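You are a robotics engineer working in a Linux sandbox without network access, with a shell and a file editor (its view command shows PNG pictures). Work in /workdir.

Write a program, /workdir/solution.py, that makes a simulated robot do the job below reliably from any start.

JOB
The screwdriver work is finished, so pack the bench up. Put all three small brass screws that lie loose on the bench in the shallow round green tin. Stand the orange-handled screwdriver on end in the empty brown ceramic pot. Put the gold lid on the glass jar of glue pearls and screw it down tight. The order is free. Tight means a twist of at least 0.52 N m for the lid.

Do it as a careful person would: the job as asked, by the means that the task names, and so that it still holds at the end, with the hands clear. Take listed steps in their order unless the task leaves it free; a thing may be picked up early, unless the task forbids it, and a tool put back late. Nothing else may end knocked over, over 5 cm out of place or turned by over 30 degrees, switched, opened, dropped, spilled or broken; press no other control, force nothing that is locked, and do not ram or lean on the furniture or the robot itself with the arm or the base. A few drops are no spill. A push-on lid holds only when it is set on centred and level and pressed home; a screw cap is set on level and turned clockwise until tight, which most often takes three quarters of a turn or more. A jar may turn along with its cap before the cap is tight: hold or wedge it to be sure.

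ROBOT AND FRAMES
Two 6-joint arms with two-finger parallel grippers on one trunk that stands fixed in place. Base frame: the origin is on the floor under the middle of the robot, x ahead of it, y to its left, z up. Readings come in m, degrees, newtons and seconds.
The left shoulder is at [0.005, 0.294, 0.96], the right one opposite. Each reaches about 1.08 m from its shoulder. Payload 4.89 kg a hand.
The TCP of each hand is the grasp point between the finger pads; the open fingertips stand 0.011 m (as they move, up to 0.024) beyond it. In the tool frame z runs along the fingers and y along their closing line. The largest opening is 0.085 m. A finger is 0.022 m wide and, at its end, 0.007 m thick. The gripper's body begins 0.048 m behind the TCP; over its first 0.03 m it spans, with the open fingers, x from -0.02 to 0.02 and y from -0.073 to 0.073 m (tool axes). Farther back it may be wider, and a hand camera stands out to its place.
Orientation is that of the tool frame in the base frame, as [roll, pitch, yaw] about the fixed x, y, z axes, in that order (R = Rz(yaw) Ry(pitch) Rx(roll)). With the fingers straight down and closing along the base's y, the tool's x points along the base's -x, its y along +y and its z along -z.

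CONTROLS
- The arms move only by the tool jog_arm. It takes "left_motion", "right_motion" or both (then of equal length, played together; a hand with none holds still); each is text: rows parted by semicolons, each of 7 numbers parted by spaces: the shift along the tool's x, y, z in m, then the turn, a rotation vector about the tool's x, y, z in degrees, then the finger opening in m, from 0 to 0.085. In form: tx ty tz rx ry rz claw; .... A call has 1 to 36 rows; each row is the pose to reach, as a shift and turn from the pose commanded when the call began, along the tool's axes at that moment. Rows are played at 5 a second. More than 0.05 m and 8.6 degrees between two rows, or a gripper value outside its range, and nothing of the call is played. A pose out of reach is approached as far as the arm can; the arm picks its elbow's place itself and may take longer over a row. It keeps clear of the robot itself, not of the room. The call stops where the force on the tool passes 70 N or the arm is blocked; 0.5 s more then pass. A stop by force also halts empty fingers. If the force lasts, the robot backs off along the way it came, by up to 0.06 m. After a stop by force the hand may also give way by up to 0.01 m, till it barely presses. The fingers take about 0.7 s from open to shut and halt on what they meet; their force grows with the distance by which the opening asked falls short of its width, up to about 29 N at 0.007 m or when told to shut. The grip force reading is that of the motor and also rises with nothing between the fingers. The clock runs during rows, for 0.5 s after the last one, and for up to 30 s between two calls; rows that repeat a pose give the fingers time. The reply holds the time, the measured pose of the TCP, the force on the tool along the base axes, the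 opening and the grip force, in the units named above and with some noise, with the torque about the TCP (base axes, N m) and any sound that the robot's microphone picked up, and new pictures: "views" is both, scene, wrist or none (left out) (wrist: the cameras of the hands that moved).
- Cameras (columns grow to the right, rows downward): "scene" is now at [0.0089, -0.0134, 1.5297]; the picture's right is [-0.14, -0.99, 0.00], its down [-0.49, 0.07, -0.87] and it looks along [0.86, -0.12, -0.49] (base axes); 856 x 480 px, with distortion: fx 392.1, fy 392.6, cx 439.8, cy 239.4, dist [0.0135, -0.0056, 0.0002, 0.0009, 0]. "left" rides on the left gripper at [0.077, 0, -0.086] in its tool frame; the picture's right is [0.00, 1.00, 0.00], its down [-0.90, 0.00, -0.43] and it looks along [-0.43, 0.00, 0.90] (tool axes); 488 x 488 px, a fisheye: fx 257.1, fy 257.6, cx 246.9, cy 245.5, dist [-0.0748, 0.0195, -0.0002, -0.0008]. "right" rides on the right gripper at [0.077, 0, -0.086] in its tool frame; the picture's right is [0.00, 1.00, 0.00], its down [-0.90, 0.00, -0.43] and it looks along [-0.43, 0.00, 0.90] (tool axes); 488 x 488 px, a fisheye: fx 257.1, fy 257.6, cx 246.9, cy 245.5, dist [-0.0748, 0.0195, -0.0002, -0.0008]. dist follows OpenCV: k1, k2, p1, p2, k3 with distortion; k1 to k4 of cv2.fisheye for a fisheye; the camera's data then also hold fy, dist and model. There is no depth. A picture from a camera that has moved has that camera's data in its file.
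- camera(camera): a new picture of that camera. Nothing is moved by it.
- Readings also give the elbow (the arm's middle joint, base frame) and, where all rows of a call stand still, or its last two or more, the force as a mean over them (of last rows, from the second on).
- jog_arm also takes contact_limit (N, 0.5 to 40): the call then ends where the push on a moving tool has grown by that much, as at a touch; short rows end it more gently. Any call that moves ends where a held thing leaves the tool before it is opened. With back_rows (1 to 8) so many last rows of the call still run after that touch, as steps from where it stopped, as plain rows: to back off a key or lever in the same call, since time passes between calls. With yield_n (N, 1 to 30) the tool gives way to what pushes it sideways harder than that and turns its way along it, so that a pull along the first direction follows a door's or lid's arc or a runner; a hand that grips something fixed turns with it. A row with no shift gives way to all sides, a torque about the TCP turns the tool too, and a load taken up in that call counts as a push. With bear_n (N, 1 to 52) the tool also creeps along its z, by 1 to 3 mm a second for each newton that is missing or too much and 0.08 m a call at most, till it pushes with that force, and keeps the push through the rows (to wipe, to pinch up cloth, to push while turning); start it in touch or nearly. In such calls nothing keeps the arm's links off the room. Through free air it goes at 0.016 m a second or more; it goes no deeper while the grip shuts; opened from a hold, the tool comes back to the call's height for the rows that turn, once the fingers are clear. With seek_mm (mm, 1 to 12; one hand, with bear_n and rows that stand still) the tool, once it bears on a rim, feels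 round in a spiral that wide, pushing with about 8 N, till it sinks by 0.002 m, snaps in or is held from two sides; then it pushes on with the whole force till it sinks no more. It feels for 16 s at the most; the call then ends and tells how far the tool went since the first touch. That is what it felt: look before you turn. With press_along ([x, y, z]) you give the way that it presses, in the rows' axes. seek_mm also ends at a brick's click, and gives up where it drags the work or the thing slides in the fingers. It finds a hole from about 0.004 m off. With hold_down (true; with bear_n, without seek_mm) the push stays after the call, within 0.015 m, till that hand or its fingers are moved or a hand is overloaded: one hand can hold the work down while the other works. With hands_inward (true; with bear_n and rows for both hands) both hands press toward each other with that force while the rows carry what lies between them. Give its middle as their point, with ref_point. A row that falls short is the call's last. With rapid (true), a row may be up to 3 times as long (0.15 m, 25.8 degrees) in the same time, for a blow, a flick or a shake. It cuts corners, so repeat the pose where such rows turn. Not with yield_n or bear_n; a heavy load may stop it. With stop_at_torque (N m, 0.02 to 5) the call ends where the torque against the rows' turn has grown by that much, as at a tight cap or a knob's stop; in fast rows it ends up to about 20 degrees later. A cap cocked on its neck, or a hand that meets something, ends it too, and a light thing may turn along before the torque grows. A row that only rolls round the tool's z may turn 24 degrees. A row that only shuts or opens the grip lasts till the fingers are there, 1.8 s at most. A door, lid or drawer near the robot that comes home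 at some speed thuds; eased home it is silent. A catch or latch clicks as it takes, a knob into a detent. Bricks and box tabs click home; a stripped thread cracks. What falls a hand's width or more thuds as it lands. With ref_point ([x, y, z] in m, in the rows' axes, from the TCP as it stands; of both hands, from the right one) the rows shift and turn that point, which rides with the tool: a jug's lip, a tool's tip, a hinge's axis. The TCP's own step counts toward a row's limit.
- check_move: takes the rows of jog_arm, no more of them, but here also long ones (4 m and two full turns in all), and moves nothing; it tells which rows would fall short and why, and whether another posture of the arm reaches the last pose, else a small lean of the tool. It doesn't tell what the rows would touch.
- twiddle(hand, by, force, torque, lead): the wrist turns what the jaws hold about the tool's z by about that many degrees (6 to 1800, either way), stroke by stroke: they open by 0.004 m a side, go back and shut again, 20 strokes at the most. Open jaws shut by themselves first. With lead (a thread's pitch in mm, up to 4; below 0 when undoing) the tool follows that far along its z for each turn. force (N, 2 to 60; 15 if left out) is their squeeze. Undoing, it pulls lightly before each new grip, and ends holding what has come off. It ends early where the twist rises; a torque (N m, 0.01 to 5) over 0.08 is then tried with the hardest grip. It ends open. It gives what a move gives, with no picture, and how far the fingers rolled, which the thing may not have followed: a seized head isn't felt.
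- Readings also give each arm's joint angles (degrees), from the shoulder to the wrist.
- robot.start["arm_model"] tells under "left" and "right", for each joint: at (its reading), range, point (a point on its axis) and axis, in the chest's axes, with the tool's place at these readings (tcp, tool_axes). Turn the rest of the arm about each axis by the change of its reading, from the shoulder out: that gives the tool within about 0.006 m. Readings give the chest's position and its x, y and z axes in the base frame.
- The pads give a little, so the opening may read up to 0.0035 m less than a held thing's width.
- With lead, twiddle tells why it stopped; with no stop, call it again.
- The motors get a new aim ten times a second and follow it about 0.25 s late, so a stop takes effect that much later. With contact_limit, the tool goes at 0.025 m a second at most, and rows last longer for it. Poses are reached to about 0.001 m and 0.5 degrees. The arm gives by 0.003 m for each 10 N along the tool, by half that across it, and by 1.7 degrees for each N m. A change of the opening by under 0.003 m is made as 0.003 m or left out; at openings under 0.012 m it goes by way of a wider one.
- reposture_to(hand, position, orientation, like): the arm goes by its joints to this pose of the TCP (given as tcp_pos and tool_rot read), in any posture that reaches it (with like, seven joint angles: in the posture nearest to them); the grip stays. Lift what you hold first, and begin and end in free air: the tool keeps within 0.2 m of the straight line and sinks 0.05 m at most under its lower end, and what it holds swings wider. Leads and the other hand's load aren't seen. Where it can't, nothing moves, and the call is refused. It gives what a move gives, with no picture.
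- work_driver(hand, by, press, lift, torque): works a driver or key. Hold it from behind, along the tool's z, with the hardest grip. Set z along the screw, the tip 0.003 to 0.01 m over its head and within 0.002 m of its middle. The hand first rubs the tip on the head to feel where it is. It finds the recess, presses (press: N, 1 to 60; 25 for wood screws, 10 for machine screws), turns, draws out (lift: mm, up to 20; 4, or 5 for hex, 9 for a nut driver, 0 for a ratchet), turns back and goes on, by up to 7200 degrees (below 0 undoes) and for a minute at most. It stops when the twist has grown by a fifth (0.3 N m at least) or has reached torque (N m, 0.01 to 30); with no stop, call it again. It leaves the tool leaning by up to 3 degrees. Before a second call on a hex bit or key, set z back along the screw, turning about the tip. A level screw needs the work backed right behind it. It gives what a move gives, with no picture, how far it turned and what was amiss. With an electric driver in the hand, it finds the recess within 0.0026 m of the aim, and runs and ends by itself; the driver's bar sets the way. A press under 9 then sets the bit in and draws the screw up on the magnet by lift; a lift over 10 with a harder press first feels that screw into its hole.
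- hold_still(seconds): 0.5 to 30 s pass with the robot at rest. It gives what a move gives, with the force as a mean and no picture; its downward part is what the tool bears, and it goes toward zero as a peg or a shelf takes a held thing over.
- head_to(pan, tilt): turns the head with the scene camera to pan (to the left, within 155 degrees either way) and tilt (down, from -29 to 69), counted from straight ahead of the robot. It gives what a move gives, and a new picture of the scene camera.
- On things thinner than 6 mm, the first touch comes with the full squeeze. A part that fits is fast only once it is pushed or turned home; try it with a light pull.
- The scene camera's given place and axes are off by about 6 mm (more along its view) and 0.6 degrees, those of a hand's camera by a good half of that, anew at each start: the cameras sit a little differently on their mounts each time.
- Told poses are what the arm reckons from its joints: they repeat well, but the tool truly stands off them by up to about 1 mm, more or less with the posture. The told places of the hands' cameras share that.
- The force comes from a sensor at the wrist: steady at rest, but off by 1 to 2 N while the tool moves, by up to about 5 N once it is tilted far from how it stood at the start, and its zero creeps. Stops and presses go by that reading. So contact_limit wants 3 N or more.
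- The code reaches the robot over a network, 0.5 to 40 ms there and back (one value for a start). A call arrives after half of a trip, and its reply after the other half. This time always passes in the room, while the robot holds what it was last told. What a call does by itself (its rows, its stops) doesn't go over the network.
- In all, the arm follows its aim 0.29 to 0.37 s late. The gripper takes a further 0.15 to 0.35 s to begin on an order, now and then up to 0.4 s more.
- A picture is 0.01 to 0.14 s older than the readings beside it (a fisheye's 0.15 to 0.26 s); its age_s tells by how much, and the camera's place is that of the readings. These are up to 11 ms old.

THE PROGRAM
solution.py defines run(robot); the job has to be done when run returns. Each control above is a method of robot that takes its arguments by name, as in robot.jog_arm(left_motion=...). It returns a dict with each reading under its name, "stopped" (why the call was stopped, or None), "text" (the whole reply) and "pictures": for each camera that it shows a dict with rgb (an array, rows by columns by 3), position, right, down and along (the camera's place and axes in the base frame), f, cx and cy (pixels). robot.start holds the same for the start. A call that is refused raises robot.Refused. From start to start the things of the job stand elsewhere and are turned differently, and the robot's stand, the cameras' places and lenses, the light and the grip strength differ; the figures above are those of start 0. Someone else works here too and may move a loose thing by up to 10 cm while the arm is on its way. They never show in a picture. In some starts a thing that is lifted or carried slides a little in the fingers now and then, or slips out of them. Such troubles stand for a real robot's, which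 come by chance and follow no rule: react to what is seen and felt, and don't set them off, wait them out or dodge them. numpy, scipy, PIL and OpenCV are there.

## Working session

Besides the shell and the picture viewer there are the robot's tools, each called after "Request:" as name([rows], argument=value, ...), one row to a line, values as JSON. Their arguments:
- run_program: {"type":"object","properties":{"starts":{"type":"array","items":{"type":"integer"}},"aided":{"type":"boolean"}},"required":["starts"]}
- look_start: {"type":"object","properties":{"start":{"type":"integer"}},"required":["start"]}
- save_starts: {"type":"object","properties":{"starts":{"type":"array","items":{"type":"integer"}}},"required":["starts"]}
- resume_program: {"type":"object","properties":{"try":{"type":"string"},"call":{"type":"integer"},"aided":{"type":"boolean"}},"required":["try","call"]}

Start 0 reads:
time: 0.0
left_tcp_pos: [0.3611, 0.1422, 1.2826]
left_tool_rot: [180.0, 0.0, -180.0]
left_contact_force: [0.0, 0.0, 0.0]
left_torque: [0.0, 0.0, 0.0]
left_width: 0.0851
left_grip_force: 0.2
left_joint angles: [23.6, -10.4, 0.0, 78.4, 68.0, 90.0, 23.6]
left_elbow: [-0.013, 0.444, 1.378]
right_tcp_pos: [0.3776, -0.6165, 1.2316]
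right_tool_rot: [-180.0, 0.0, -179.9]
right_contact_force: [0.0, 0.0, 0.0]
right_torque: [0.0, 0.0, 0.0]
right_width: 0.0851
right_grip_force: 0.1
right_joint angles: [-52.7, -17.5, 0.0, 91.5, 74.0, 90.0, -52.8]
right_elbow: [-0.012, -0.3141, 1.3651]
chest position: [0.0, -0.0, 0.9601]
chest axes: [[1.0, 0.0, 0.0], [0.0, 1.0, 0.0], [0.0, 0.0, 1.0]]
head pan, tilt: [-8.1, 29.4]
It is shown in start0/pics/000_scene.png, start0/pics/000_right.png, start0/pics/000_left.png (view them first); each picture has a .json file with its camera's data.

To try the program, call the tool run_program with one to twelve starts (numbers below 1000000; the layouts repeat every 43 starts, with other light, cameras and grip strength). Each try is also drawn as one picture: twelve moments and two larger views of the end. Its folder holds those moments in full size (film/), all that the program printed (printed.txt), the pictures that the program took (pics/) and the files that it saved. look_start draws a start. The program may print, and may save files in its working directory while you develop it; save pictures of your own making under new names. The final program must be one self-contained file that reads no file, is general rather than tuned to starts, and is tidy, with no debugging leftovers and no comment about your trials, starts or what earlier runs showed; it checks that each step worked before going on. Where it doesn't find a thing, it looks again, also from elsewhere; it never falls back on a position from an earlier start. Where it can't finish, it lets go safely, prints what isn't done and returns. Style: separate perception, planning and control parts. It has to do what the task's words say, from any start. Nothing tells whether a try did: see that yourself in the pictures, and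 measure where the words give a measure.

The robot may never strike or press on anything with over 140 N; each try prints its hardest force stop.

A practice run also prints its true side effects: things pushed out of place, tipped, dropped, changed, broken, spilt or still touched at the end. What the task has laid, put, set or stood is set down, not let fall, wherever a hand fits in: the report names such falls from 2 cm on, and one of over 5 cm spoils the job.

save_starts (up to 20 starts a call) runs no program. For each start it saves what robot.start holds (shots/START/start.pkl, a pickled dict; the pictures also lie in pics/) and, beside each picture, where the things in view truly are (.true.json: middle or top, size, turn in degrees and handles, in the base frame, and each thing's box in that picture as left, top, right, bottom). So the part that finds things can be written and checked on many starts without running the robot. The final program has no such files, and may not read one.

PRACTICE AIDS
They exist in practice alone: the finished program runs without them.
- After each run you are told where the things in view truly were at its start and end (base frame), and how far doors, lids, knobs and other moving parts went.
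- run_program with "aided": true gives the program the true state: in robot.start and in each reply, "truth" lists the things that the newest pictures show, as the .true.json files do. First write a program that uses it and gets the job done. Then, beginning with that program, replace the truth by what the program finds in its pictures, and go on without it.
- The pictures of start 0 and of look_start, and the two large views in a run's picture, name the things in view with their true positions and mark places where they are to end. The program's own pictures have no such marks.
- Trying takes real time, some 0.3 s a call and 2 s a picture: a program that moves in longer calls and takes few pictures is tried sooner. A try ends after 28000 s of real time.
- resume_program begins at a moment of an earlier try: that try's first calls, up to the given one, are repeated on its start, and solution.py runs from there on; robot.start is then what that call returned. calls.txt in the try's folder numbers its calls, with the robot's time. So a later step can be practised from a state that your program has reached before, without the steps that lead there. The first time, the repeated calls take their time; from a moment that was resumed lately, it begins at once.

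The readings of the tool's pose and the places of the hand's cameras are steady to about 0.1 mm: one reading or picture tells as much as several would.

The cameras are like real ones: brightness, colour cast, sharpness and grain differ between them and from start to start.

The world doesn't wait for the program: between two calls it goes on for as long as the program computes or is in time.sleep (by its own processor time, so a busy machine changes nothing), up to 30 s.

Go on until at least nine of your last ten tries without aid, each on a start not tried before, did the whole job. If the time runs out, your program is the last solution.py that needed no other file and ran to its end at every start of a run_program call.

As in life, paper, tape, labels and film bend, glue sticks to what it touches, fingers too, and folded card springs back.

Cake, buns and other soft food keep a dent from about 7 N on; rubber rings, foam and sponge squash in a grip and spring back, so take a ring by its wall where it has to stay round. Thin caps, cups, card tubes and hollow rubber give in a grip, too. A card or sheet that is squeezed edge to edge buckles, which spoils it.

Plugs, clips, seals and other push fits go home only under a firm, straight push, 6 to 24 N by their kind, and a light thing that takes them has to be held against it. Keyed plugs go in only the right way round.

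```bash
cd /workdir; ls -laR . | head -50; cat start0/pics/*.json; nproc; free -g; python3 -c "import cv2, numpy, scipy; print(cv2.__version__, numpy.__version__, scipy.__version__)"; pip list 2>/dev/null
```

```text
.:
total 16
drwxr-xr-x  4 agent agent 4096 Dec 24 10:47 .
drwxr-xr-x 22 root  root  4096 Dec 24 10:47 ..
drwxr-xr-x  2 agent agent 4096 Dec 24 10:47 pics
drwxr-xr-x  3 agent agent 4096 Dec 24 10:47 start0

./pics:
total 8
drwxr-xr-x 2 agent agent 4096 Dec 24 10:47 .
drwxr-xr-x 4 agent agent 4096 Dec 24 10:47 ..

./start0:
total 12
drwxr-xr-x 3 agent agent 4096 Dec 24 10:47 .
drwxr-xr-x 4 agent agent 4096 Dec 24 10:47 ..
drwxr-xr-x 2 agent agent 4096 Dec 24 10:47 pics

./start0/pics:
total 1240
drwxr-xr-x 2 agent agent   4096 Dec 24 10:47 .
drwxr-xr-x 3 agent agent   4096 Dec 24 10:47 ..
-rw-r--r-- 1 agent agent    274 Jan  1  1970 000_left.json
-rw-r--r-- 1 agent agent 299967 Jan  1  1970 000_left.png
-rw-r--r-- 1 agent agent    275 Jan  1  1970 000_right.json
-rw-r--r-- 1 agent agent 318500 Jan  1  1970 000_right.png
-rw-r--r-- 1 agent agent    275 Jan  1  1970 000_scene.json
-rw-r--r-- 1 agent agent 622938 Jan  1  1970 000_scene.png
{"position": [0.2852, 0.1417, 1.3683], "right": [0.0003, 1.0, -0.0004], "down": [0.9035, -0.0001, 0.4287], "along": [0.4287, -0.0006, -0.9035], "f": 257.1, "cx": 246.9, "cy": 245.5, "fy": 257.6, "dist": [-0.0748, 0.0195, -0.0002, -0.0008], "model": "fisheye", "age_s": 0.16}{"position": [0.3006, -0.6174, 1.3173], "right": [-0.0014, 1.0, -0.0011], "down": [0.9034, 0.0017, 0.4289], "along": [0.4289, -0.0005, -0.9034], "f": 257.1, "cx": 246.9, "cy": 245.5, "fy": 257.6, "dist": [-0.0748, 0.0195, -0.0002, -0.0008], "model": "fisheye", "age_s": 0.17}{"position": [0.0089, -0.0134, 1.5297], "right": [-0.1408, -0.99, 0.0], "down": [-0.4861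, 0.0692, -0.8711], "along": [0.8625, -0.1227, -0.491], "f": 392.1, "cx": 439.8, "cy": 239.4, "fy": 392.6, "dist": [0.0135, -0.0056, 0.0002, 0.0009, 0], "model": "radial", "age_s": 0.103}2
               total        used        free      shared  buff/cache   available
Mem:               3           0           3           0           0           3
Swap:              0           0           0
4.12.0 2.3.5 1.16.1
```

View /workdir/start0/pics/000_scene.png

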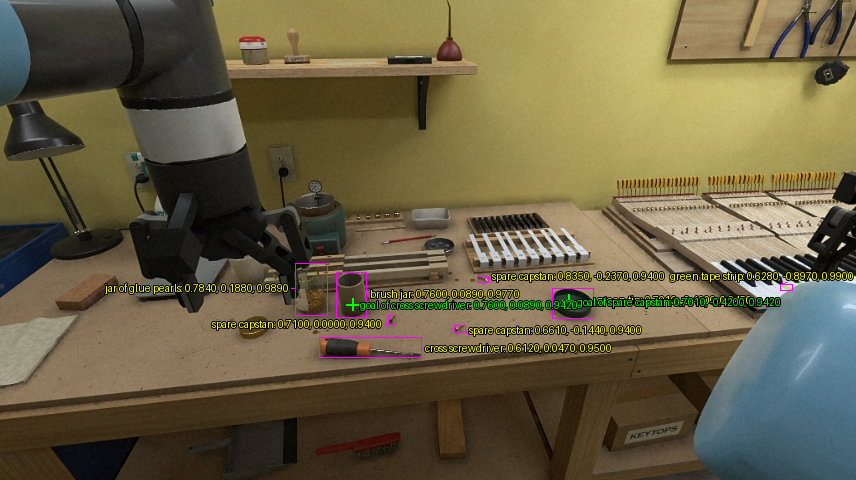

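View /workdir/start0/pics/000_right.png

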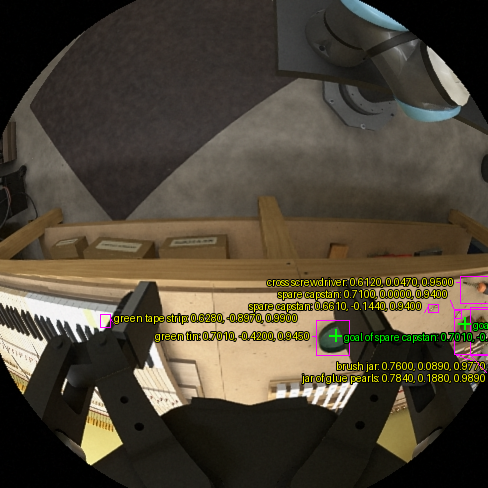

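View /workdir/start0/pics/000_left.png

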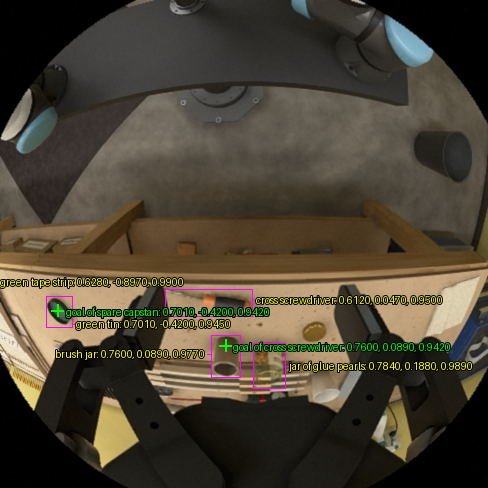

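Request:
save_starts(starts=[0,1,2,3,4,5,6,7,8,9,10,11,12,13,14,15,16,17,18,19])

```text
shots/0: start.pkl, pics/000_scene.true.json, pics/000_right.true.json, pics/000_left.true.json
shots/1: start.pkl, pics/000_scene.true.json, pics/000_right.true.json, pics/000_left.true.json
shots/2: start.pkl, pics/000_scene.true.json, pics/000_right.true.json, pics/000_left.true.json
shots/3: start.pkl, pics/000_scene.true.json, pics/000_right.true.json, pics/000_left.true.json
shots/4: start.pkl, pics/000_scene.true.json, pics/000_right.true.json, pics/000_left.true.json
shots/5: start.pkl, pics/000_scene.true.json, pics/000_right.true.json, pics/000_left.true.json
shots/6: start.pkl, pics/000_scene.true.json, pics/000_right.true.json, pics/000_left.true.json
shots/7: start.pkl, pics/000_scene.true.json, pics/000_right.true.json, pics/000_left.true.json
shots/8: start.pkl, pics/000_scene.true.json, pics/000_right.true.json, pics/000_left.true.json
shots/9: start.pkl, pics/000_scene.true.json, pics/000_right.true.json, pics/000_left.true.json
shots/10: start.pkl, pics/000_scene.true.json, pics/000_right.true.json, pics/000_left.true.json
shots/11: start.pkl, pics/000_scene.true.json, pics/000_right.true.json, pics/000_left.true.json
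shots/12: start.pkl, pics/000_scene.true.json, pics/000_right.true.json, pics/000_left.true.json
shots/13: start.pkl, pics/000_scene.true.json, pics/000_right.true.json, pics/000_left.true.json
shots/14: start.pkl, pics/000_scene.true.json, pics/000_right.true.json, pics/000_left.true.json
shots/15: start.pkl, pics/000_scene.true.json, pics/000_right.true.json, pics/000_left.true.json
shots/16: start.pkl, pics/000_scene.true.json, pics/000_right.true.json, pics/000_left.true.json
shots/17: start.pkl, pics/000_scene.true.json, pics/000_right.true.json, pics/000_left.true.json
shots/18: start.pkl, pics/000_scene.true.json, pics/000_right.true.json, pics/000_left.true.json
shots/19: start.pkl, pics/000_scene.true.json, pics/000_right.true.json, pics/000_left.true.json
```

```bash
cd /workdir; ls shots/0/pics; python3 -c "
import pickle, json
s=pickle.load(open('shots/0/start.pkl','rb'))
for k,v in s.items():
    if k=='pictures':
        for c,p in v.items():
            print(c,{a:(b if a!='rgb' else b.shape) for a,b in p.items()})
    else: print(k,repr(v))
"; cat shots/0/pics/000_scene.true.json
```

```text
000_left.json
000_left.png
000_left.true.json
000_right.json
000_right.png
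000_right.true.json
000_scene.json
000_scene.png
000_scene.true.json
stopped None
text 'time: 0.0\nleft_tcp_pos: [0.3611, 0.1422, 1.2826]\nleft_tool_rot: [180.0, 0.0, -180.0]\nleft_contact_force: [0.0, 0.0, 0.0]\nleft_torque: [0.0, 0.0, 0.0]\nleft_width: 0.0851\nleft_grip_force: 0.2\nleft_joint angles: [23.6, -10.4, 0.0, 78.4, 68.0, 90.0, 23.6]\nleft_elbow: [-0.013, 0.444, 1.378]\nright_tcp_pos: [0.3776, -0.6165, 1.2316]\nright_tool_rot: [-180.0, 0.0, -179.9]\nright_contact_force: [0.0, 0.0, 0.0]\nright_torque: [0.0, 0.0, 0.0]\nright_width: 0.0851\nright_grip_force: 0.1\nright_joint angles: [-52.7, -17.5, 0.0, 91.5, 74.0, 90.0, -52.8]\nright_elbow: [-0.012, -0.3141, 1.3651]\nchest position: [0.0, -0.0, 0.9601]\nchest axes: [[1.0, 0.0, 0.0], [0.0, 1.0, 0.0], [0.0, 0.0, 1.0]]\nhead pan, tilt: [-8.1, 29.4]'
time 0.0
left_tcp_pos [0.3611, 0.1422, 1.2826]
left_tool_rot [180.0, 0.0, -180.0]
left_contact_force [0.0, 0.0, 0.0]
left_torque [0.0, 0.0, 0.0]
left_width 0.0851
left_grip_force 0.2
left_joint angles [23.6, -10.4, 0.0, 78.4, 68.0, 90.0, 23.6]
left_elbow [-0.013, 0.444, 1.378]
right_tcp_pos [0.3776, -0.6165, 1.2316]
right_tool_rot [-180.0, 0.0, -179.9]
right_contact_force [0.0, 0.0, 0.0]
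right_torque [0.0, 0.0, 0.0]
right_width 0.0851
right_grip_force 0.1
right_joint angles [-52.7, -17.5, 0.0, 91.5, 74.0, 90.0, -52.8]
right_elbow [-0.012, -0.3141, 1.3651]
chest position [0.0, -0.0, 0.9601]
chest axes [[1.0, 0.0, 0.0], [0.0, 1.0, 0.0], [0.0, 0.0, 1.0]]
head pan, tilt [-8.1, 29.4]
scene {'position': array([ 0.0089, -0.0134,  1.5297]), 'right': array([-0.1408, -0.99  ,  0.    ]), 'down': array([-0.4861,  0.0692, -0.8711]), 'along': array([ 0.8625, -0.1227, -0.491 ]), 'f': 392.1, 'cx': 439.8, 'cy': 239.4, 'fy': 392.6, 'dist': array([ 0.0135, -0.0056,  0.0002,  0.0009,  0.    ]), 'model': 'radial', 'age_s': 0.103, 'rgb': (480, 856, 3)}
right {'position': array([ 0.3006, -0.6174,  1.3173]), 'right': array([-0.0014,  1.    , -0.0011]), 'down': array([0.9034, 0.0017, 0.4289]), 'along': array([ 4.289e-01, -5.000e-04, -9.034e-01]), 'f': 257.1, 'cx': 246.9, 'cy': 245.5, 'fy': 257.6, 'dist': array([-0.0748,  0.0195, -0.0002, -0.0008]), 'model': 'fisheye', 'age_s': 0.17, 'rgb': (488, 488, 3)}
left {'position': array([0.2852, 0.1417, 1.3683]), 'right': array([ 3.e-04,  1.e+00, -4.e-04]), 'down': array([ 9.035e-01, -1.000e-04,  4.287e-01]), 'along': array([ 4.287e-01, -6.000e-04, -9.035e-01]), 'f': 257.1, 'cx': 246.9, 'cy': 245.5, 'fy': 257.6, 'dist': array([-0.0748,  0.0195, -0.0002, -0.0008]), 'model': 'fisheye', 'age_s': 0.16, 'rgb': (488, 488, 3)}
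arm_model {'left': {'at': [23.58, -10.37, 0.0, 78.42, 68.03, 89.98, 23.56], 'range': [[-170.0, 170.0], [-95.0, 112.0], [0.0, 0.0], [2.0, 164.0], [-66.0, 273.0], [-170.0, 170.0], [-175.0, 175.0]], 'point': [[0.06, 0.42, 0.0], [0.0048, 0.2935, 0.0], [0.0048, 0.2935, 0.0], [-0.0129, 0.4442, 0.4181], [0.3203, 0.2988, 0.5646], [0.2695, 0.1824, 0.5646], [0.3611, 0.1423, 0.4645]], 'axis': [[0.0, 0.0, -1.0], [0.4, 0.9165, 0.0], [0.0, 0.0, 0.0], [0.4, 0.9165, 0.0], [-0.4, -0.9165, 0.0], [0.9165, -0.4, -0.0003], [0.0004, 0.0001, 1.0]], 'slides': [False, False, False, False, False, False, False], 'tcp': [0.3611, 0.1423, 0.3225], 'tool_axes': [[-1.0, 0.0004, 0.0004], [0.0004, 1.0, -0.0001], [-0.0004, -0.0001, -1.0]]}, 'right': {'at': [-52.73, -17.52, 0.0, 91.51, 74.02, 90.03, -52.81], 'range': [[-170.0, 170.0], [-95.0, 112.0], [0.0, 0.0], [2.0, 164.0], [-66.0, 273.0], [-170.0, 170.0], [-175.0, 175.0]], 'point': [[0.06, -0.42, 0.0], [0.1698, -0.3364, 0.0], [0.1698, -0.3364, 0.0], [-0.0119, -0.314, 0.4053], [0.2163, -0.6138, 0.5134], [0.3173, -0.5369, 0.5134], [0.3779, -0.6166, 0.4135]], 'axis': [[0.0, 0.0, 1.0], [0.7958, 0.6055, 0.0], [0.0, 0.0, 0.0], [0.7958, 0.6055, 0.0], [-0.7958, -0.6055, 0.0], [-0.6055, 0.7958, -0.0005], [0.0, -0.0007, -1.0]], 'slides': [False, False, False, False, False, False, False], 'tcp': [0.3779, -0.6167, 0.2714], 'tool_axes': [[-1.0, -0.0014, 0.0], [-0.0014, 1.0, -0.0007], [0.0, -0.0007, -1.0]]}}
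{"time_s": 0.0, "things": [{"name": "spare capstan", "centre": [0.835, -0.237, 0.94], "size": [0.029, 0.01, 0.011], "yaw": 62.0, "tilt": 0, "foot_top_z": [0.935, 0.946], "box": [477, 276, 488, 282]}, {"name": "green tin", "centre": [0.701, -0.42, 0.945], "size": [0.088, 0.088, 0.02], "yaw": 171.0, "tilt": 0, "foot_top_z": [0.935, 0.955], "box": [552, 288, 593, 318]}, {"name": "spare capstan", "centre": [0.661, -0.144, 0.94], "size": [0.029, 0.01, 0.011], "yaw": 124.0, "tilt": 0, "foot_top_z": [0.935, 0.946], "box": [454, 325, 465, 332]}, {"name": "spare capstan", "centre": [0.71, 0.0, 0.94], "size": [0.029, 0.01, 0.011], "yaw": 156.0, "tilt": 0, "foot_top_z": [0.935, 0.946], "box": [388, 315, 395, 324]}, {"name": "cross screwdriver", "centre": [0.612, 0.047, 0.95], "size": [0.204, 0.034, 0.031], "yaw": -102.0, "tilt": 0, "foot_top_z": [0.935, 0.966], "handles": [[0.624, 0.102, 0.95]], "box": [319, 337, 421, 357]}, {"name": "brush jar", "centre": [0.76, 0.089, 0.977], "size": [0.06, 0.06, 0.085], "yaw": 14.0, "tilt": 0, "foot_top_z": [0.935, 1.02], "box": [336, 272, 366, 317]}, {"name": "jar of glue pearls", "centre": [0.784, 0.188, 0.989], "size": [0.068, 0.068, 0.108], "yaw": -172.0, "tilt": 0, "foot_top_z": [0.935, 1.043], "box": [295, 263, 327, 315]}, {"name": "green tape strip", "centre": [0.628, -0.897, 0.99], "size": [0.021, 0.037, 0.0], "yaw": -90.0, "tilt": 0, "foot_top_z": [0.99, 0.99], "box": [780, 284, 792, 290]}]}
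```

View /workdir/shots/1/pics/000_scene.png

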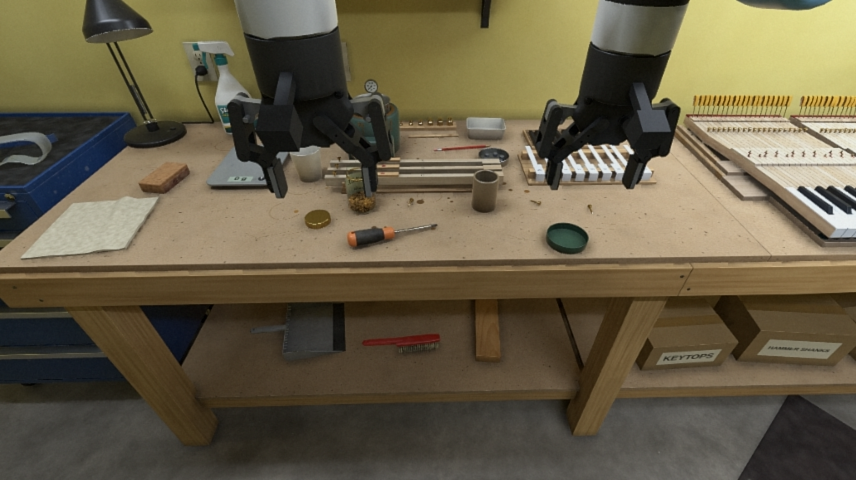

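Request:
save_starts(starts=[20,21,22,23,24,25,26,27,28,29])

```text
shots/20: start.pkl, pics/000_scene.true.json, pics/000_right.true.json, pics/000_left.true.json
shots/21: start.pkl, pics/000_scene.true.json, pics/000_right.true.json, pics/000_left.true.json
shots/22: start.pkl, pics/000_scene.true.json, pics/000_right.true.json, pics/000_left.true.json
shots/23: start.pkl, pics/000_scene.true.json, pics/000_right.true.json, pics/000_left.true.json
shots/24: start.pkl, pics/000_scene.true.json, pics/000_right.true.json, pics/000_left.true.json
shots/25: start.pkl, pics/000_scene.true.json, pics/000_right.true.json, pics/000_left.true.json
shots/26: start.pkl, pics/000_scene.true.json, pics/000_right.true.json, pics/000_left.true.json
shots/27: start.pkl, pics/000_scene.true.json, pics/000_right.true.json, pics/000_left.true.json
shots/28: start.pkl, pics/000_scene.true.json, pics/000_right.true.json, pics/000_left.true.json
shots/29: start.pkl, pics/000_scene.true.json, pics/000_right.true.json, pics/000_left.true.json
```

```bash
cd /workdir; python3 -c "
import pickle, json, glob
for i in range(30):
    s=pickle.load(open(f'shots/{i}/start.pkl','rb'))
    print('---',i,s['left_tcp_pos'],s['left_tool_rot'],s['right_tcp_pos'],s['right_tool_rot'],s['head pan, tilt'],s['chest position'], s['pictures']['scene']['position'], s['pictures']['scene']['f'],s['pictures']['left']['f'])
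    seen=set()
    for c in ['scene','left','right']:
        t=json.load(open(f'shots/{i}/pics/000_{c}.true.json'))
        for th in t['things']:
            k=(th['name'],tuple(th['centre']))
            if k in seen: continue
            seen.add(k)
            print('   ',th['name'],th['centre'],th['size'],th['yaw'],th['tilt'],th['foot_top_z'],th.get('handles',''))
" | cut -c1-200
```

```text
--- 0 [0.3611, 0.1422, 1.2826] [180.0, 0.0, -180.0] [0.3776, -0.6165, 1.2316] [-180.0, 0.0, -179.9] [-8.1, 29.4] [0.0, -0.0, 0.9601] [ 0.0089 -0.0134  1.5297] 392.1 257.1
    spare capstan [0.835, -0.237, 0.94] [0.029, 0.01, 0.011] 62.0 0 [0.935, 0.946] 
    green tin [0.701, -0.42, 0.945] [0.088, 0.088, 0.02] 171.0 0 [0.935, 0.955] 
    spare capstan [0.661, -0.144, 0.94] [0.029, 0.01, 0.011] 124.0 0 [0.935, 0.946] 
    spare capstan [0.71, 0.0, 0.94] [0.029, 0.01, 0.011] 156.0 0 [0.935, 0.946] 
    cross screwdriver [0.612, 0.047, 0.95] [0.204, 0.034, 0.031] -102.0 0 [0.935, 0.966] [[0.624, 0.102, 0.95]]
    brush jar [0.76, 0.089, 0.977] [0.06, 0.06, 0.085] 14.0 0 [0.935, 1.02] 
    jar of glue pearls [0.784, 0.188, 0.989] [0.068, 0.068, 0.108] -172.0 0 [0.935, 1.043] 
    green tape strip [0.628, -0.897, 0.99] [0.021, 0.037, 0.0] -90.0 0 [0.99, 0.99] 
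--- 1 [0.3747, 0.1013, 1.279] [-180.0, 0.0, 180.0] [0.4269, -0.2066, 1.2522] [-180.0, 0.0, -180.0] [-1.0, 39.9] [0.0001, -0.0001, 0.9602] [ 0.0035 -0.0016  1.5126] 407.0 257.1
    spare capstan [0.835, -0.272, 0.94] [0.029, 0.01, 0.011] -132.0 0 [0.935, 0.946] 
    green tin [0.685, -0.308, 0.945] [0.088, 0.088, 0.02] 87.0 0 [0.935, 0.955] 
    spare capstan [0.8, -0.399, 0.94] [0.029, 0.01, 0.011] -2.0 0 [0.935, 0.946] 
    spare capstan [0.838, 0.038, 0.94] [0.029, 0.01, 0.011] -18.0 0 [0.935, 0.946] 
    cross screwdriver [0.713, 0.07, 0.95] [0.204, 0.034, 0.031] -71.0 0 [0.935, 0.966] [[0.695, 0.123, 0.95]]
    brush jar [0.823, -0.142, 0.977] [0.06, 0.06, 0.085] -25.0 0 [0.935, 1.02] 
    jar of glue pearls [0.828, 0.153, 0.989] [0.068, 0.068, 0.108] 88.0 0 [0.935, 1.043] 
--- 2 [0.3716, 0.1112, 1.3011] [-180.0, 0.0, 179.9] [0.4949, -0.2628, 1.2357] [-180.0, 0.0, 179.9] [3.3, 22.4] [0.0001, -0.0, 0.9601] [0.012  0.0056 1.5415] 306.5 257.1
    green tin [0.736, -0.439, 0.945] [0.088, 0.088, 0.02] -71.0 0 [0.935, 0.955] 
    cross screwdriver [0.747, -0.019, 0.95] [0.204, 0.034, 0.031] 121.0 0 [0.935, 0.966] [[0.776, -0.067, 0.95]]
    brush jar [0.858, -0.238, 0.977] [0.06, 0.06, 0.085] 92.0 0 [0.935, 1.02] 
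    jar of glue pearls [0.86, 0.1, 0.989] [0.068, 0.068, 0.108] -90.0 0 [0.935, 1.043] 
--- 3 [0.3462, 0.1765, 1.3026] [-180.0, 0.1, -180.0] [0.3603, -0.1453, 1.2968] [179.9, -0.2, -180.0] [3.0, 25.0] [0.0001, 0.0, 0.9602] [0.0141 0.0052 1.5359] 308.0 257.1
    green tin [0.888, -0.298, 0.945] [0.088, 0.088, 0.02] 132.0 0 [0.935, 0.955] 
    cross screwdriver [0.734, 0.18, 0.95] [0.204, 0.034, 0.031] -101.0 0 [0.935, 0.966] [[0.745, 0.235, 0.95]]
    brush jar [0.869, 0.008, 0.977] [0.06, 0.06, 0.085] 108.0 0 [0.935, 1.02] 
    jar of glue pearls [0.923, 0.308, 0.989] [0.068, 0.068, 0.108] -163.0 0 [0.935, 1.043] 
--- 4 [0.3769, 0.0928, 1.2864] [180.0, 0.0, -180.0] [0.3453, -0.1754, 1.336] [179.9, 0.0, -179.9] [-9.1, 34.8] [-0.0001, 0.0001, 0.96] [ 0.0058 -0.0147  1.5209] 363.5 257.1
    green tin [0.855, -0.369, 0.945] [0.088, 0.088, 0.02] -36.0 0 [0.935, 0.955] 
    spare capstan [0.7, -0.094, 0.94] [0.029, 0.01, 0.011] 156.0 0 [0.935, 0.946] 
    cross screwdriver [0.76, 0.01, 0.95] [0.204, 0.034, 0.031] -90.0 0 [0.935, 0.966] [[0.76, 0.066, 0.95]]
    brush jar [0.857, -0.023, 0.977] [0.06, 0.06, 0.085] 156.0 0 [0.935, 1.02] 
    jar of glue pearls [0.838, 0.078, 0.989] [0.068, 0.068, 0.108] 5.0 0 [0.935, 1.043] 
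--- 5 [0.3766, 0.0928, 1.2677] [-180.0, 0.0, -180.0] [0.3874, -0.2741, 1.3072] [-179.9, 0.0, -180.0] [-5.7, 33.1] [0.0001, 0.0002, 0.9599] [ 0.0075 -0.0093  1.5237] 344.6 257.1
    spare capstan [0.66, -0.267, 0.94] [0.029, 0.01, 0.011] 178.0 0 [0.935, 0.946] 
    green tin [0.771, -0.483, 0.945] [0.088, 0.088, 0.02] 100.0 0 [0.935, 0.955] 
    cross screwdriver [0.674, 0.063, 0.95] [0.204, 0.034, 0.031] 68.0 0 [0.935, 0.966] [[0.653, 0.011, 0.95]]
    brush jar [0.825, -0.094, 0.977] [0.06, 0.06, 0.085] 23.0 0 [0.935, 1.02] 
    jar of glue pearls [0.802, 0.029, 0.989] [0.068, 0.068, 0.108] 53.0 0 [0.935, 1.043] 
--- 6 [0.4466, 0.1591, 1.2111] [-180.0, 0.0, 180.0] [0.3421, -0.1829, 1.2946] [179.9, 0.0, 180.0] [-13.6, 43.8] [-0.0, 0.0001, 0.96] [-0.002  -0.0203  1.5066] 352.4 257.1
    spare capstan [0.771, -0.266, 0.94] [0.029, 0.01, 0.011] -138.0 0 [0.935, 0.946] 
    green tin [0.653, -0.46, 0.945] [0.088, 0.088, 0.02] -72.0 0 [0.935, 0.955] 
    spare capstan [0.644, -0.264, 0.94] [0.029, 0.01, 0.011] -101.0 0 [0.935, 0.946] 
    cross screwdriver [0.609, 0.131, 0.95] [0.204, 0.034, 0.031] 100.0 0 [0.935, 0.966] [[0.619, 0.075, 0.95]]
    brush jar [0.771, -0.17, 0.977] [0.06, 0.06, 0.085] -13.0 0 [0.935, 1.02] 
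    jar of glue pearls [0.677, -0.047, 0.989] [0.068, 0.068, 0.108] -65.0 0 [0.935, 1.043] 
    lid [0.72, 0.25, 0.942] [0.058, 0.057, 0.015] -90.0 0 [0.935, 0.95] 
--- 7 [0.3812, 0.0746, 1.2112] [-179.9, 0.1, 180.0] [0.3828, -0.2789, 1.2917] [-179.9, 0.2, 179.9] [-22.3, 43.9] [-0.0, 0.0, 0.9602] [-0.0061 -0.0328  1.5065] 317.5 257.1
    green tin [0.898, -0.501, 0.945] [0.088, 0.088, 0.02] -4.0 0 [0.935, 0.955] 
    cross screwdriver [0.76, 0.01, 0.95] [0.204, 0.034, 0.031] -90.0 0 [0.935, 0.966] [[0.76, 0.066, 0.95]]
    brush jar [0.78, -0.236, 0.977] [0.06, 0.06, 0.085] 82.0 0 [0.935, 1.02] 
    jar of glue pearls [0.844, 0.055, 0.989] [0.068, 0.068, 0.108] -6.0 0 [0.935, 1.043] 
--- 8 [0.4516, 0.1443, 1.2401] [179.9, 0.0, 180.0] [0.4833, -0.2836, 1.2448] [-180.0, -0.1, -180.0] [-15.3, 46.3] [-0.0001, 0.0001, 0.9601] [-0.0048 -0.0223  1.5029] 358.4 257.1
    green tin [0.744, -0.464, 0.945] [0.088, 0.088, 0.02] 100.0 0 [0.935, 0.955] 
    spare capstan [0.652, -0.11, 0.94] [0.029, 0.01, 0.011] -109.0 0 [0.935, 0.946] 
    cross screwdriver [0.661, 0.135, 0.95] [0.204, 0.034, 0.031] -79.0 0 [0.935, 0.966] [[0.65, 0.19, 0.95]]
    brush jar [0.68, -0.199, 0.977] [0.06, 0.06, 0.085] 137.0 0 [0.935, 1.02] 
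    jar of glue pearls [0.797, 0.116, 0.989] [0.068, 0.068, 0.108] -98.0 0 [0.935, 1.043] 
    lid [0.77, 0.25, 0.942] [0.058, 0.057, 0.015] -90.0 0 [0.935, 0.95] 
--- 9 [0.3572, 0.1507, 1.2938] [-179.9, 0.1, 180.0] [0.4201, -0.2205, 1.2634] [-180.0, 0.1, 180.0] [-4.8, 30.9] [0.0001, 0.0001, 0.96] [ 0.0087 -0.0079  1.5272] 353.2 257.1
    spare capstan [0.767, -0.254, 0.94] [0.029, 0.01, 0.011] -113.0 0 [0.935, 0.946] 
    green tin [0.702, -0.348, 0.945] [0.088, 0.088, 0.02] -114.0 0 [0.935, 0.955] 
    spare capstan [0.643, -0.259, 0.94] [0.029, 0.01, 0.011] 86.0 0 [0.935, 0.946] 
    spare capstan [0.753, -0.059, 0.94] [0.029, 0.01, 0.011] 102.0 0 [0.935, 0.946] 
    cross screwdriver [0.71, 0.06, 0.95] [0.204, 0.034, 0.031] -90.0 0 [0.935, 0.966] [[0.71, 0.116, 0.95]]
    brush jar [0.798, 0.029, 0.977] [0.06, 0.06, 0.085] -33.0 0 [0.935, 1.02] 
    jar of glue pearls [0.777, 0.144, 0.989] [0.068, 0.068, 0.108] -177.0 0 [0.935, 1.043] 
--- 10 [0.4554, 0.132, 1.2112] [180.0, 0.1, 179.9] [0.4401, -0.1761, 1.2555] [-180.0, -0.1, 180.0] [-7.3, 36.1] [0.0002, 0.0001, 0.96] [ 0.0054 -0.0116  1.5187] 330.7 257.1
    spare capstan [0.677, -0.257, 0.94] [0.029, 0.01, 0.011] 170.0 0 [0.935, 0.946] 
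    green tin [0.764, -0.442, 0.945] [0.088, 0.088, 0.02] -167.0 0 [0.935, 0.955] 
    spare capstan [0.723, -0.224, 0.94] [0.029, 0.01, 0.011] 1.0 0 [0.935, 0.946] 
    cross screwdriver [0.656, -0.049, 0.95] [0.204, 0.034, 0.031] 81.0 0 [0.935, 0.966] [[0.647, -0.105, 0.95]]
    brush jar [0.822, -0.163, 0.977] [0.06, 0.06, 0.085] 82.0 0 [0.935, 1.02] 
    jar of glue pearls [0.763, 0.333, 0.989] [0.068, 0.068, 0.108] -165.0 0 [0.935, 1.043] 
    lid [0.77, 0.25, 0.942] [0.058, 0.057, 0.015] -90.0 0 [0.935, 0.95] 
--- 11 [0.3442, 0.1792, 1.3148] [-180.0, 0.0, 180.0] [0.3511, -0.1654, 1.3015] [179.9, 0.0, -180.0] [-13.7, 36.0] [0.0003, -0.0002, 0.9599] [ 0.0036 -0.0219  1.5189] 312.2 257.1
    green tin [0.792, -0.357, 0.945] [0.088, 0.088, 0.02] 99.0 0 [0.935, 0.955] 
    cross screwdriver [0.669, 0.018, 0.95] [0.204, 0.034, 0.031] 108.0 0 [0.935, 0.966] [[0.687, -0.036, 0.95]]
    brush jar [0.784, 0.079, 0.977] [0.06, 0.06, 0.085] 12.0 0 [0.935, 1.02] 
    jar of glue pearls [0.779, 0.173, 0.989] [0.068, 0.068, 0.108] -3.0 0 [0.935, 1.043] 
--- 12 [0.3643, 0.1349, 1.3109] [179.9, 0.0, 180.0] [0.374, -0.1032, 1.2575] [-180.0, 0.0, -180.0] [2.5, 40.5] [0.0, 0.0002, 0.9601] [0.0031 0.0039 1.5118] 307.3 257.1
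    green tin [0.742, -0.395, 0.945] [0.088, 0.088, 0.02] -61.0 0 [0.935, 0.955] 
    cross screwdriver [0.608, 0.093, 0.95] [0.204, 0.034, 0.031] 78.0 0 [0.935, 0.966] [[0.596, 0.038, 0.95]]
    brush jar [0.731, 0.057, 0.977] [0.06, 0.06, 0.085] -12.0 0 [0.935, 1.02] 
    jar of glue pearls [0.714, 0.149, 0.989] [0.068, 0.068, 0.108] -83.0 0 [0.935, 1.043] 
--- 13 [0.364, 0.1343, 1.2711] [180.0, 0.0, 180.0] [0.3609, -0.1425, 1.2753] [179.8, 0.0, -180.0] [-6.0, 30.2] [0.0001, -0.0, 0.96] [ 0.0089 -0.01    1.5285] 388.3 257.1
    spare capstan [0.854, 0.048, 0.94] [0.029, 0.01, 0.011] 109.0 0 [0.935, 0.946] 
    green tin [0.739, -0.489, 0.945] [0.088, 0.088, 0.02] 177.0 0 [0.935, 0.955] 
    spare capstan [0.783, -0.116, 0.94] [0.029, 0.01, 0.011] 31.0 0 [0.935, 0.946] 
    cross screwdriver [0.68, 0.054, 0.95] [0.204, 0.034, 0.031] -97.0 0 [0.935, 0.966] [[0.687, 0.11, 0.95]]
    brush jar [0.812, -0.221, 0.977] [0.06, 0.06, 0.085] 37.0 0 [0.935, 1.02] 
    jar of glue pearls [0.84, 0.338, 0.989] [0.068, 0.068, 0.108] -174.0 0 [0.935, 1.043] 
--- 14 [0.3813, 0.0741, 1.2105] [-180.0, 0.0, -179.9] [0.3208, -0.218, 1.3345] [180.0, 0.0, -180.0] [-3.1, 35.4] [-0.0, -0.0001, 0.9599] [ 0.0065 -0.005   1.5198] 315.7 257.1
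    green tin [0.754, -0.39, 0.945] [0.088, 0.088, 0.02] 70.0 0 [0.935, 0.955] 
    cross screwdriver [0.791, -0.086, 0.95] [0.204, 0.034, 0.031] -8.0 0 [0.935, 0.966] [[0.735, -0.079, 0.95]]
    brush jar [0.772, -0.252, 0.977] [0.06, 0.06, 0.085] -92.0 0 [0.935, 1.02] 
    jar of glue pearls [0.738, 0.067, 0.989] [0.068, 0.068, 0.108] -137.0 0 [0.935, 1.043] 
--- 15 [0.3632, 0.1364, 1.2932] [-179.9, 0.0, 179.9] [0.406, -0.2439, 1.2738] [180.0, 0.1, 180.0] [5.6, 37.2] [-0.0001, 0.0001, 0.9597] [0.005  0.0089 1.517 ] 340.1 257.1
    green tin [0.771, -0.422, 0.945] [0.088, 0.088, 0.02] 45.0 0 [0.935, 0.955] 
    spare capstan [0.65, -0.374, 0.94] [0.029, 0.01, 0.011] 119.0 0 [0.935, 0.946] 
    spare capstan [0.603, 0.084, 0.94] [0.029, 0.01, 0.011] -153.0 0 [0.935, 0.946] 
    cross screwdriver [0.667, 0.043, 0.95] [0.204, 0.034, 0.031] 97.0 0 [0.935, 0.966] [[0.674, -0.013, 0.95]]
    brush jar [0.754, -0.042, 0.977] [0.06, 0.06, 0.085] 82.0 0 [0.935, 1.02] 
    jar of glue pearls [0.774, 0.124, 0.989] [0.068, 0.068, 0.108] 81.0 0 [0.935, 1.043] 
--- 16 [0.4279, 0.2054, 1.2582] [180.0, -0.1, -180.0] [0.3729, -0.1098, 1.2969] [-180.0, 0.1, -180.0] [-7.8, 41.3] [-0.0001, -0.0, 0.9599] [ 0.0017 -0.012   1.5104] 385.5 257.1
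    green tin [0.828, -0.293, 0.945] [0.088, 0.088, 0.02] -7.0 0 [0.935, 0.955] 
    spare capstan [0.655, -0.341, 0.94] [0.029, 0.01, 0.011] 31.0 0 [0.935, 0.946] 
    spare capstan [0.652, 0.147, 0.94] [0.029, 0.01, 0.011] 78.0 0 [0.935, 0.946] 
    cross screwdriver [0.71, 0.11, 0.95] [0.204, 0.034, 0.031] -90.0 0 [0.935, 0.966] [[0.71, 0.166, 0.95]]
    brush jar [0.786, 0.097, 0.977] [0.06, 0.06, 0.085] -68.0 0 [0.935, 1.02] 
    jar of glue pearls [0.79, 0.192, 0.989] [0.068, 0.068, 0.108] 90.0 0 [0.935, 1.043] 
--- 17 [0.3427, 0.1816, 1.312] [-179.9, 0.0, 180.0] [0.436, -0.1859, 1.251] [180.0, -0.1, 180.0] [-2.4, 36.4] [0.0, -0.0002, 0.9601] [ 0.0059 -0.0038  1.5183] 306.5 257.1
    green tin [0.859, -0.402, 0.945] [0.088, 0.088, 0.02] -64.0 0 [0.935, 0.955] 
    cross screwdriver [0.737, 0.003, 0.95] [0.204, 0.034, 0.031] -67.0 0 [0.935, 0.966] [[0.715, 0.055, 0.95]]
    brush jar [0.867, 0.005, 0.977] [0.06, 0.06, 0.085] 126.0 0 [0.935, 1.02] 
    jar of glue pearls [0.726, 0.336, 0.989] [0.068, 0.068, 0.108] 37.0 0 [0.935, 1.043] 
--- 18 [0.3848, 0.0559, 1.211] [-179.9, 0.1, -179.7] [0.4037, -0.2487, 1.2922] [180.0, 0.0, -180.0] [4.6, 39.4] [-0.0001, 0.0001, 0.9598] [0.0036 0.0072 1.5135] 338.6 257.1
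    green tin [0.872, -0.534, 0.945] [0.088, 0.088, 0.02] 76.0 0 [0.935, 0.955] 
    spare capstan [0.853, -0.452, 0.94] [0.029, 0.01, 0.011] -126.0 0 [0.935, 0.946] 
    cross screwdriver [0.699, 0.036, 0.95] [0.204, 0.034, 0.031] -94.0 0 [0.935, 0.966] [[0.703, 0.092, 0.95]]
    brush jar [0.889, -0.24, 0.977] [0.06, 0.06, 0.085] 6.0 0 [0.935, 1.02] 
    jar of glue pearls [0.858, 0.017, 0.989] [0.068, 0.068, 0.108] 111.0 0 [0.935, 1.043] 
--- 19 [0.3532, 0.1607, 1.2902] [-180.0, 0.0, 180.0] [0.4373, -0.1831, 1.2626] [179.9, 0.0, -179.9] [4.8, 44.0] [0.0001, -0.0, 0.96] [-0.      0.0073  1.5063] 387.2 257.1
    spare capstan [0.646, 0.011, 0.94] [0.029, 0.01, 0.011] -80.0 0 [0.935, 0.946] 
    green tin [0.799, -0.48, 0.945] [0.088, 0.088, 0.02] -114.0 0 [0.935, 0.955] 
    spare capstan [0.685, -0.281, 0.94] [0.029, 0.01, 0.011] -148.0 0 [0.935, 0.946] 
    spare capstan [0.667, -0.233, 0.94] [0.029, 0.01, 0.011] 137.0 0 [0.935, 0.946] 
    cross screwdriver [0.71, 0.06, 0.95] [0.204, 0.034, 0.031] -90.0 0 [0.935, 0.966] [[0.71, 0.116, 0.95]]
    brush jar [0.797, -0.063, 0.977] [0.06, 0.06, 0.085] -139.0 0 [0.935, 1.02] 
    jar of glue pearls [0.819, 0.337, 0.989] [0.068, 0.068, 0.108] -159.0 0 [0.935, 1.043] 
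--- 20 [0.3616, 0.1427, 1.2948] [-180.0, 0.1, 179.9] [0.3638, -0.135, 1.3165] [-179.9, -0.2, 180.0] [-14.4, 36.8] [0.0001, 0.0001, 0.9599] [ 0.0029 -0.0228  1.5176] 319.4 257.1
    green tin [0.756, -0.123, 0.945] [0.088, 0.088, 0.02] 103.0 0 [0.935, 0.955] 
    spare capstan [0.597, 0.013, 0.94] [0.029, 0.01, 0.011] 111.0 0 [0.935, 0.946] 
    cross screwdriver [0.667, 0.154, 0.95] [0.204, 0.034, 0.031] -104.0 0 [0.935, 0.966] [[0.68, 0.209, 0.95]]
    brush jar [0.718, -0.001, 0.977] [0.06, 0.06, 0.085] 168.0 0 [0.935, 1.02] 
    jar of glue pearls [0.774, 0.185, 0.989] [0.068, 0.068, 0.108] -5.0 0 [0.935, 1.043] 
--- 21 [0.4543, 0.1363, 1.239] [-180.0, 0.0, 180.0] [0.4047, -0.2456, 1.2863] [-180.0, -0.2, -180.0] [-3.5, 41.5] [-0.0001, 0.0002, 0.9599] [ 0.0022 -0.0053  1.5103] 384.1 257.1
    green tin [0.808, -0.366, 0.945] [0.088, 0.088, 0.02] 152.0 0 [0.935, 0.955] 
    spare capstan [0.657, -0.155, 0.94] [0.029, 0.01, 0.011] -176.0 0 [0.935, 0.946] 
    spare capstan [0.786, -0.196, 0.94] [0.029, 0.01, 0.011] 80.0 0 [0.935, 0.946] 
    cross screwdriver [0.73, 0.01, 0.95] [0.204, 0.034, 0.031] 87.0 0 [0.935, 0.966] [[0.728, -0.047, 0.95]]
    brush jar [0.828, -0.115, 0.977] [0.06, 0.06, 0.085] -140.0 0 [0.935, 1.02] 
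    jar of glue pearls [0.812, 0.104, 0.989] [0.068, 0.068, 0.108] -22.0 0 [0.935, 1.043] 
    lid [0.77, 0.25, 0.942] [0.058, 0.057, 0.015] -90.0 0 [0.935, 0.95] 
--- 22 [0.3409, 0.1859, 1.3048] [180.0, 0.0, 180.0] [0.3737, -0.1059, 1.2602] [-180.0, 0.0, -180.0] [-5.3, 35.8] [-0.0001, 0.0002, 0.9599] [ 0.0059 -0.0085  1.5192] 341.7 257.1
    green tin [0.777, -0.402, 0.945] [0.088, 0.088, 0.02] -21.0 0 [0.935, 0.955] 
    cross screwdriver [0.68, -0.097, 0.95] [0.204, 0.034, 0.031] -122.0 0 [0.935, 0.966] [[0.71, -0.049, 0.95]]
    brush jar [0.829, 0.113, 0.977] [0.06, 0.06, 0.085] -70.0 0 [0.935, 1.02] 
    jar of glue pearls [0.836, 0.346, 0.989] [0.068, 0.068, 0.108] -30.0 0 [0.935, 1.043] 
--- 23 [0.458, 0.1208, 1.211] [-180.0, 0.0, 180.0] [0.4281, -0.2034, 1.2625] [180.0, 0.0, -180.0] [5.9, 41.5] [0.0001, 0.0, 0.96] [0.0019 0.009  1.5102] 351.3 257.1
    spare capstan [0.755, -0.345, 0.94] [0.029, 0.01, 0.011] -147.0 0 [0.935, 0.946] 
    green tin [0.802, -0.416, 0.945] [0.088, 0.088, 0.02] 93.0 0 [0.935, 0.955] 
    spare capstan [0.664, -0.218, 0.94] [0.029, 0.01, 0.011] 157.0 0 [0.935, 0.946] 
    cross screwdriver [0.617, 0.002, 0.95] [0.204, 0.034, 0.031] 90.0 0 [0.935, 0.966] [[0.617, -0.055, 0.95]]
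    brush jar [0.78, 0.057, 0.977] [0.06, 0.06, 0.085] 66.0 0 [0.935, 1.02] 
    jar of glue pearls [0.63, 0.261, 0.989] [0.068, 0.068, 0.108] 122.0 0 [0.935, 1.043] 
    lid [0.72, 0.25, 0.942] [0.058, 0.057, 0.015] -90.0 0 [0.935, 0.95] 
--- 24 [0.4328, 0.1944, 1.2563] [-180.0, 0.1, -180.0] [0.4928, -0.2675, 1.2425] [180.0, 0.0, 180.0] [8.4, 39.7] [-0.0, 0.0, 0.9599] [0.0027 0.013  1.5129] 312.3 257.1
    green tin [0.9, -0.46, 0.945] [0.088, 0.088, 0.02] 5.0 0 [0.935, 0.955] 
    cross screwdriver [0.721, 0.047, 0.95] [0.204, 0.034, 0.031] 96.0 0 [0.935, 0.966] [[0.727, -0.009, 0.95]]
    brush jar [0.851, 0.066, 0.977] [0.06, 0.06, 0.085] 95.0 0 [0.935, 1.02] 
    jar of glue pearls [0.829, 0.365, 0.989] [0.068, 0.068, 0.108] -132.0 0 [0.935, 1.043] 
--- 25 [0.4355, 0.1885, 1.2522] [-180.0, 0.0, 180.0] [0.4588, -0.1214, 1.2118] [-180.0, 0.1, -180.0] [-9.2, 30.4] [0.0001, -0.0001, 0.9601] [ 0.0081 -0.0152  1.5281] 373.3 257.1
    spare capstan [0.651, -0.148, 0.94] [0.029, 0.01, 0.011] 78.0 0 [0.935, 0.946] 
    green tin [0.802, -0.201, 0.945] [0.088, 0.088, 0.02] 142.0 0 [0.935, 0.955] 
    spare capstan [0.773, 0.036, 0.94] [0.029, 0.01, 0.011] -170.0 0 [0.935, 0.946] 
    spare capstan [0.649, -0.317, 0.94] [0.029, 0.01, 0.011] -138.0 0 [0.935, 0.946] 
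    cross screwdriver [0.675, 0.041, 0.95] [0.204, 0.034, 0.031] -68.0 0 [0.935, 0.966] [[0.653, 0.093, 0.95]]
    brush jar [0.818, 0.124, 0.977] [0.06, 0.06, 0.085] 161.0 0 [0.935, 1.02] 
    jar of glue pearls [0.846, 0.337, 0.989] [0.068, 0.068, 0.108] 73.0 0 [0.935, 1.043] 
--- 26 [0.4248, 0.2104, 1.2695] [180.0, 0.0, -180.0] [0.4463, -0.1611, 1.2374] [-180.0, 0.0, 179.9] [9.8, 41.6] [-0.0, -0.0001, 0.9601] [1.00e-03 1.51e-02 1.51e+00] 322.6 257.1
    green tin [0.887, -0.348, 0.945] [0.088, 0.088, 0.02] -11.0 0 [0.935, 0.955] 
    spare capstan [0.724, -0.29, 0.94] [0.029, 0.01, 0.011] 36.0 0 [0.935, 0.946] 
    cross screwdriver [0.804, 0.123, 0.95] [0.204, 0.034, 0.031] -13.0 0 [0.935, 0.966] [[0.749, 0.135, 0.95]]
    brush jar [0.865, -0.053, 0.977] [0.06, 0.06, 0.085] -121.0 0 [0.935, 1.02] 
    jar of glue pearls [0.894, 0.347, 0.989] [0.068, 0.068, 0.108] -83.0 0 [0.935, 1.043] 
--- 27 [0.5188, 0.2116, 1.2112] [-180.0, 0.0, 180.0] [0.3609, -0.1422, 1.3132] [179.8, 0.0, 180.0] [6.7, 29.8] [-0.0001, -0.0002, 0.96] [0.0089 0.0112 1.5291] 396.2 257.1
    spare capstan [0.765, -0.23, 0.94] [0.029, 0.01, 0.011] 160.0 0 [0.935, 0.946] 
    green tin [0.725, -0.33, 0.945] [0.088, 0.088, 0.02] -56.0 0 [0.935, 0.955] 
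    spare capstan [0.896, -0.011, 0.94] [0.029, 0.01, 0.011] -63.0 0 [0.935, 0.946] 
    cross screwdriver [0.719, 0.132, 0.95] [0.204, 0.034, 0.031] -70.0 0 [0.935, 0.966] [[0.7, 0.185, 0.95]]
    brush jar [0.816, -0.107, 0.977] [0.06, 0.06, 0.085] 80.0 0 [0.935, 1.02] 
    jar of glue pearls [0.831, 0.096, 0.989] [0.068, 0.068, 0.108] 179.0 0 [0.935, 1.043] 
    lid [0.82, 0.25, 0.942] [0.058, 0.057, 0.015] -90.0 0 [0.935, 0.95] 
--- 28 [0.3436, 0.179, 1.3407] [180.0, 0.0, -180.0] [0.3666, -0.127, 1.3077] [180.0, 0.0, -180.0] [-0.8, 30.5] [0.0001, -0.0, 0.96] [ 9.2000e-03 -1.3000e-03  1.5279e+00] 376.6 257.1
    green tin [0.698, -0.319, 0.945] [0.088, 0.088, 0.02] 150.0 0 [0.935, 0.955] 
    spare capstan [0.804, -0.144, 0.94] [0.029, 0.01, 0.011] -119.0 0 [0.935, 0.946] 
    spare capstan [0.834, 0.066, 0.94] [0.029, 0.01, 0.011] -75.0 0 [0.935, 0.946] 
    cross screwdriver [0.653, 0.192, 0.95] [0.204, 0.034, 0.031] -85.0 0 [0.935, 0.966] [[0.648, 0.248, 0.95]]
    brush jar [0.656, -0.136, 0.977] [0.06, 0.06, 0.085] -94.0 0 [0.935, 1.02] 
    jar of glue pearls [0.691, -0.005, 0.989] [0.068, 0.068, 0.108] 108.0 0 [0.935, 1.043] 
--- 29 [0.3495, 0.1683, 1.3184] [-180.0, 0.0, 179.9] [0.5097, -0.2331, 1.2109] [179.9, 0.0, 180.0] [-1.5, 37.4] [-0.0002, -0.0001, 0.96] [ 0.0053 -0.0024  1.5166] 396.3 257.1
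    spare capstan [0.628, -0.302, 0.94] [0.029, 0.01, 0.011] 15.0 0 [0.935, 0.946] 
    green tin [0.765, -0.389, 0.945] [0.088, 0.088, 0.02] -5.0 0 [0.935, 0.955] 
    spare capstan [0.609, -0.221, 0.94] [0.029, 0.01, 0.011] 44.0 0 [0.935, 0.946] 
    spare capstan [0.647, -0.134, 0.94] [0.029, 0.01, 0.011] -170.0 0 [0.935, 0.946] 
    cross screwdriver [0.66, 0.06, 0.95] [0.204, 0.034, 0.031] -90.0 0 [0.935, 0.966] [[0.66, 0.116, 0.95]]
    brush jar [0.735, 0.022, 0.977] [0.06, 0.06, 0.085] 32.0 0 [0.935, 1.02] 
    jar of glue pearls [0.609, 0.229, 0.989] [0.068, 0.068, 0.108] -83.0 0 [0.935, 1.043] 
```

```bash
cd /workdir; mkdir -p dev; cat > dev/montage.py <<'E'
import pickle, cv2, numpy as np, sys
def warp(p, z=0.935, x0=0.45,x1=1.15,y0=-0.75,y1=0.65,res=0.002):
    xs=np.arange(x1,x0,-res); ys=np.arange(y1,y0,-res)
    X,Y=np.meshgrid(xs,ys,indexing='ij')
    P=np.stack([X,Y,np.full_like(X,z)],-1)-p['position']
    a=P@p['right'];b=P@p['down'];c=P@p['along']
    x=a/c;y=b/c;r2=x*x+y*y;k=p['dist']
    d=1+k[0]*r2+k[1]*r2*r2+k[4]*r2**3
    u=x*d+2*k[2]*x*y+k[3]*(r2+2*x*x); v=y*d+k[2]*(r2+2*y*y)+2*k[3]*x*y
    return cv2.remap(p['rgb'],(u*p['f']+p['cx']).astype('f4'),(v*p['fy']+p['cy']).astype('f4'),cv2.INTER_CUBIC)
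for m in range(3):
    ims=[]
    for i in range(m*10,m*10+10):
        s=pickle.load(open(f'shots/{i}/start.pkl','rb'))
        im=warp(s['pictures']['scene']).copy()
        cv2.putText(im,str(i),(5,20),0,0.7,(255,0,0),2)
        ims.append(im)
    M=np.vstack([np.hstack(ims[i:i+2]) for i in range(0,10,2)])
    cv2.imwrite(f'dev/m{m}.png',M[...,::-1])
E
python3 dev/montage.py
```

```text
(no output)
```

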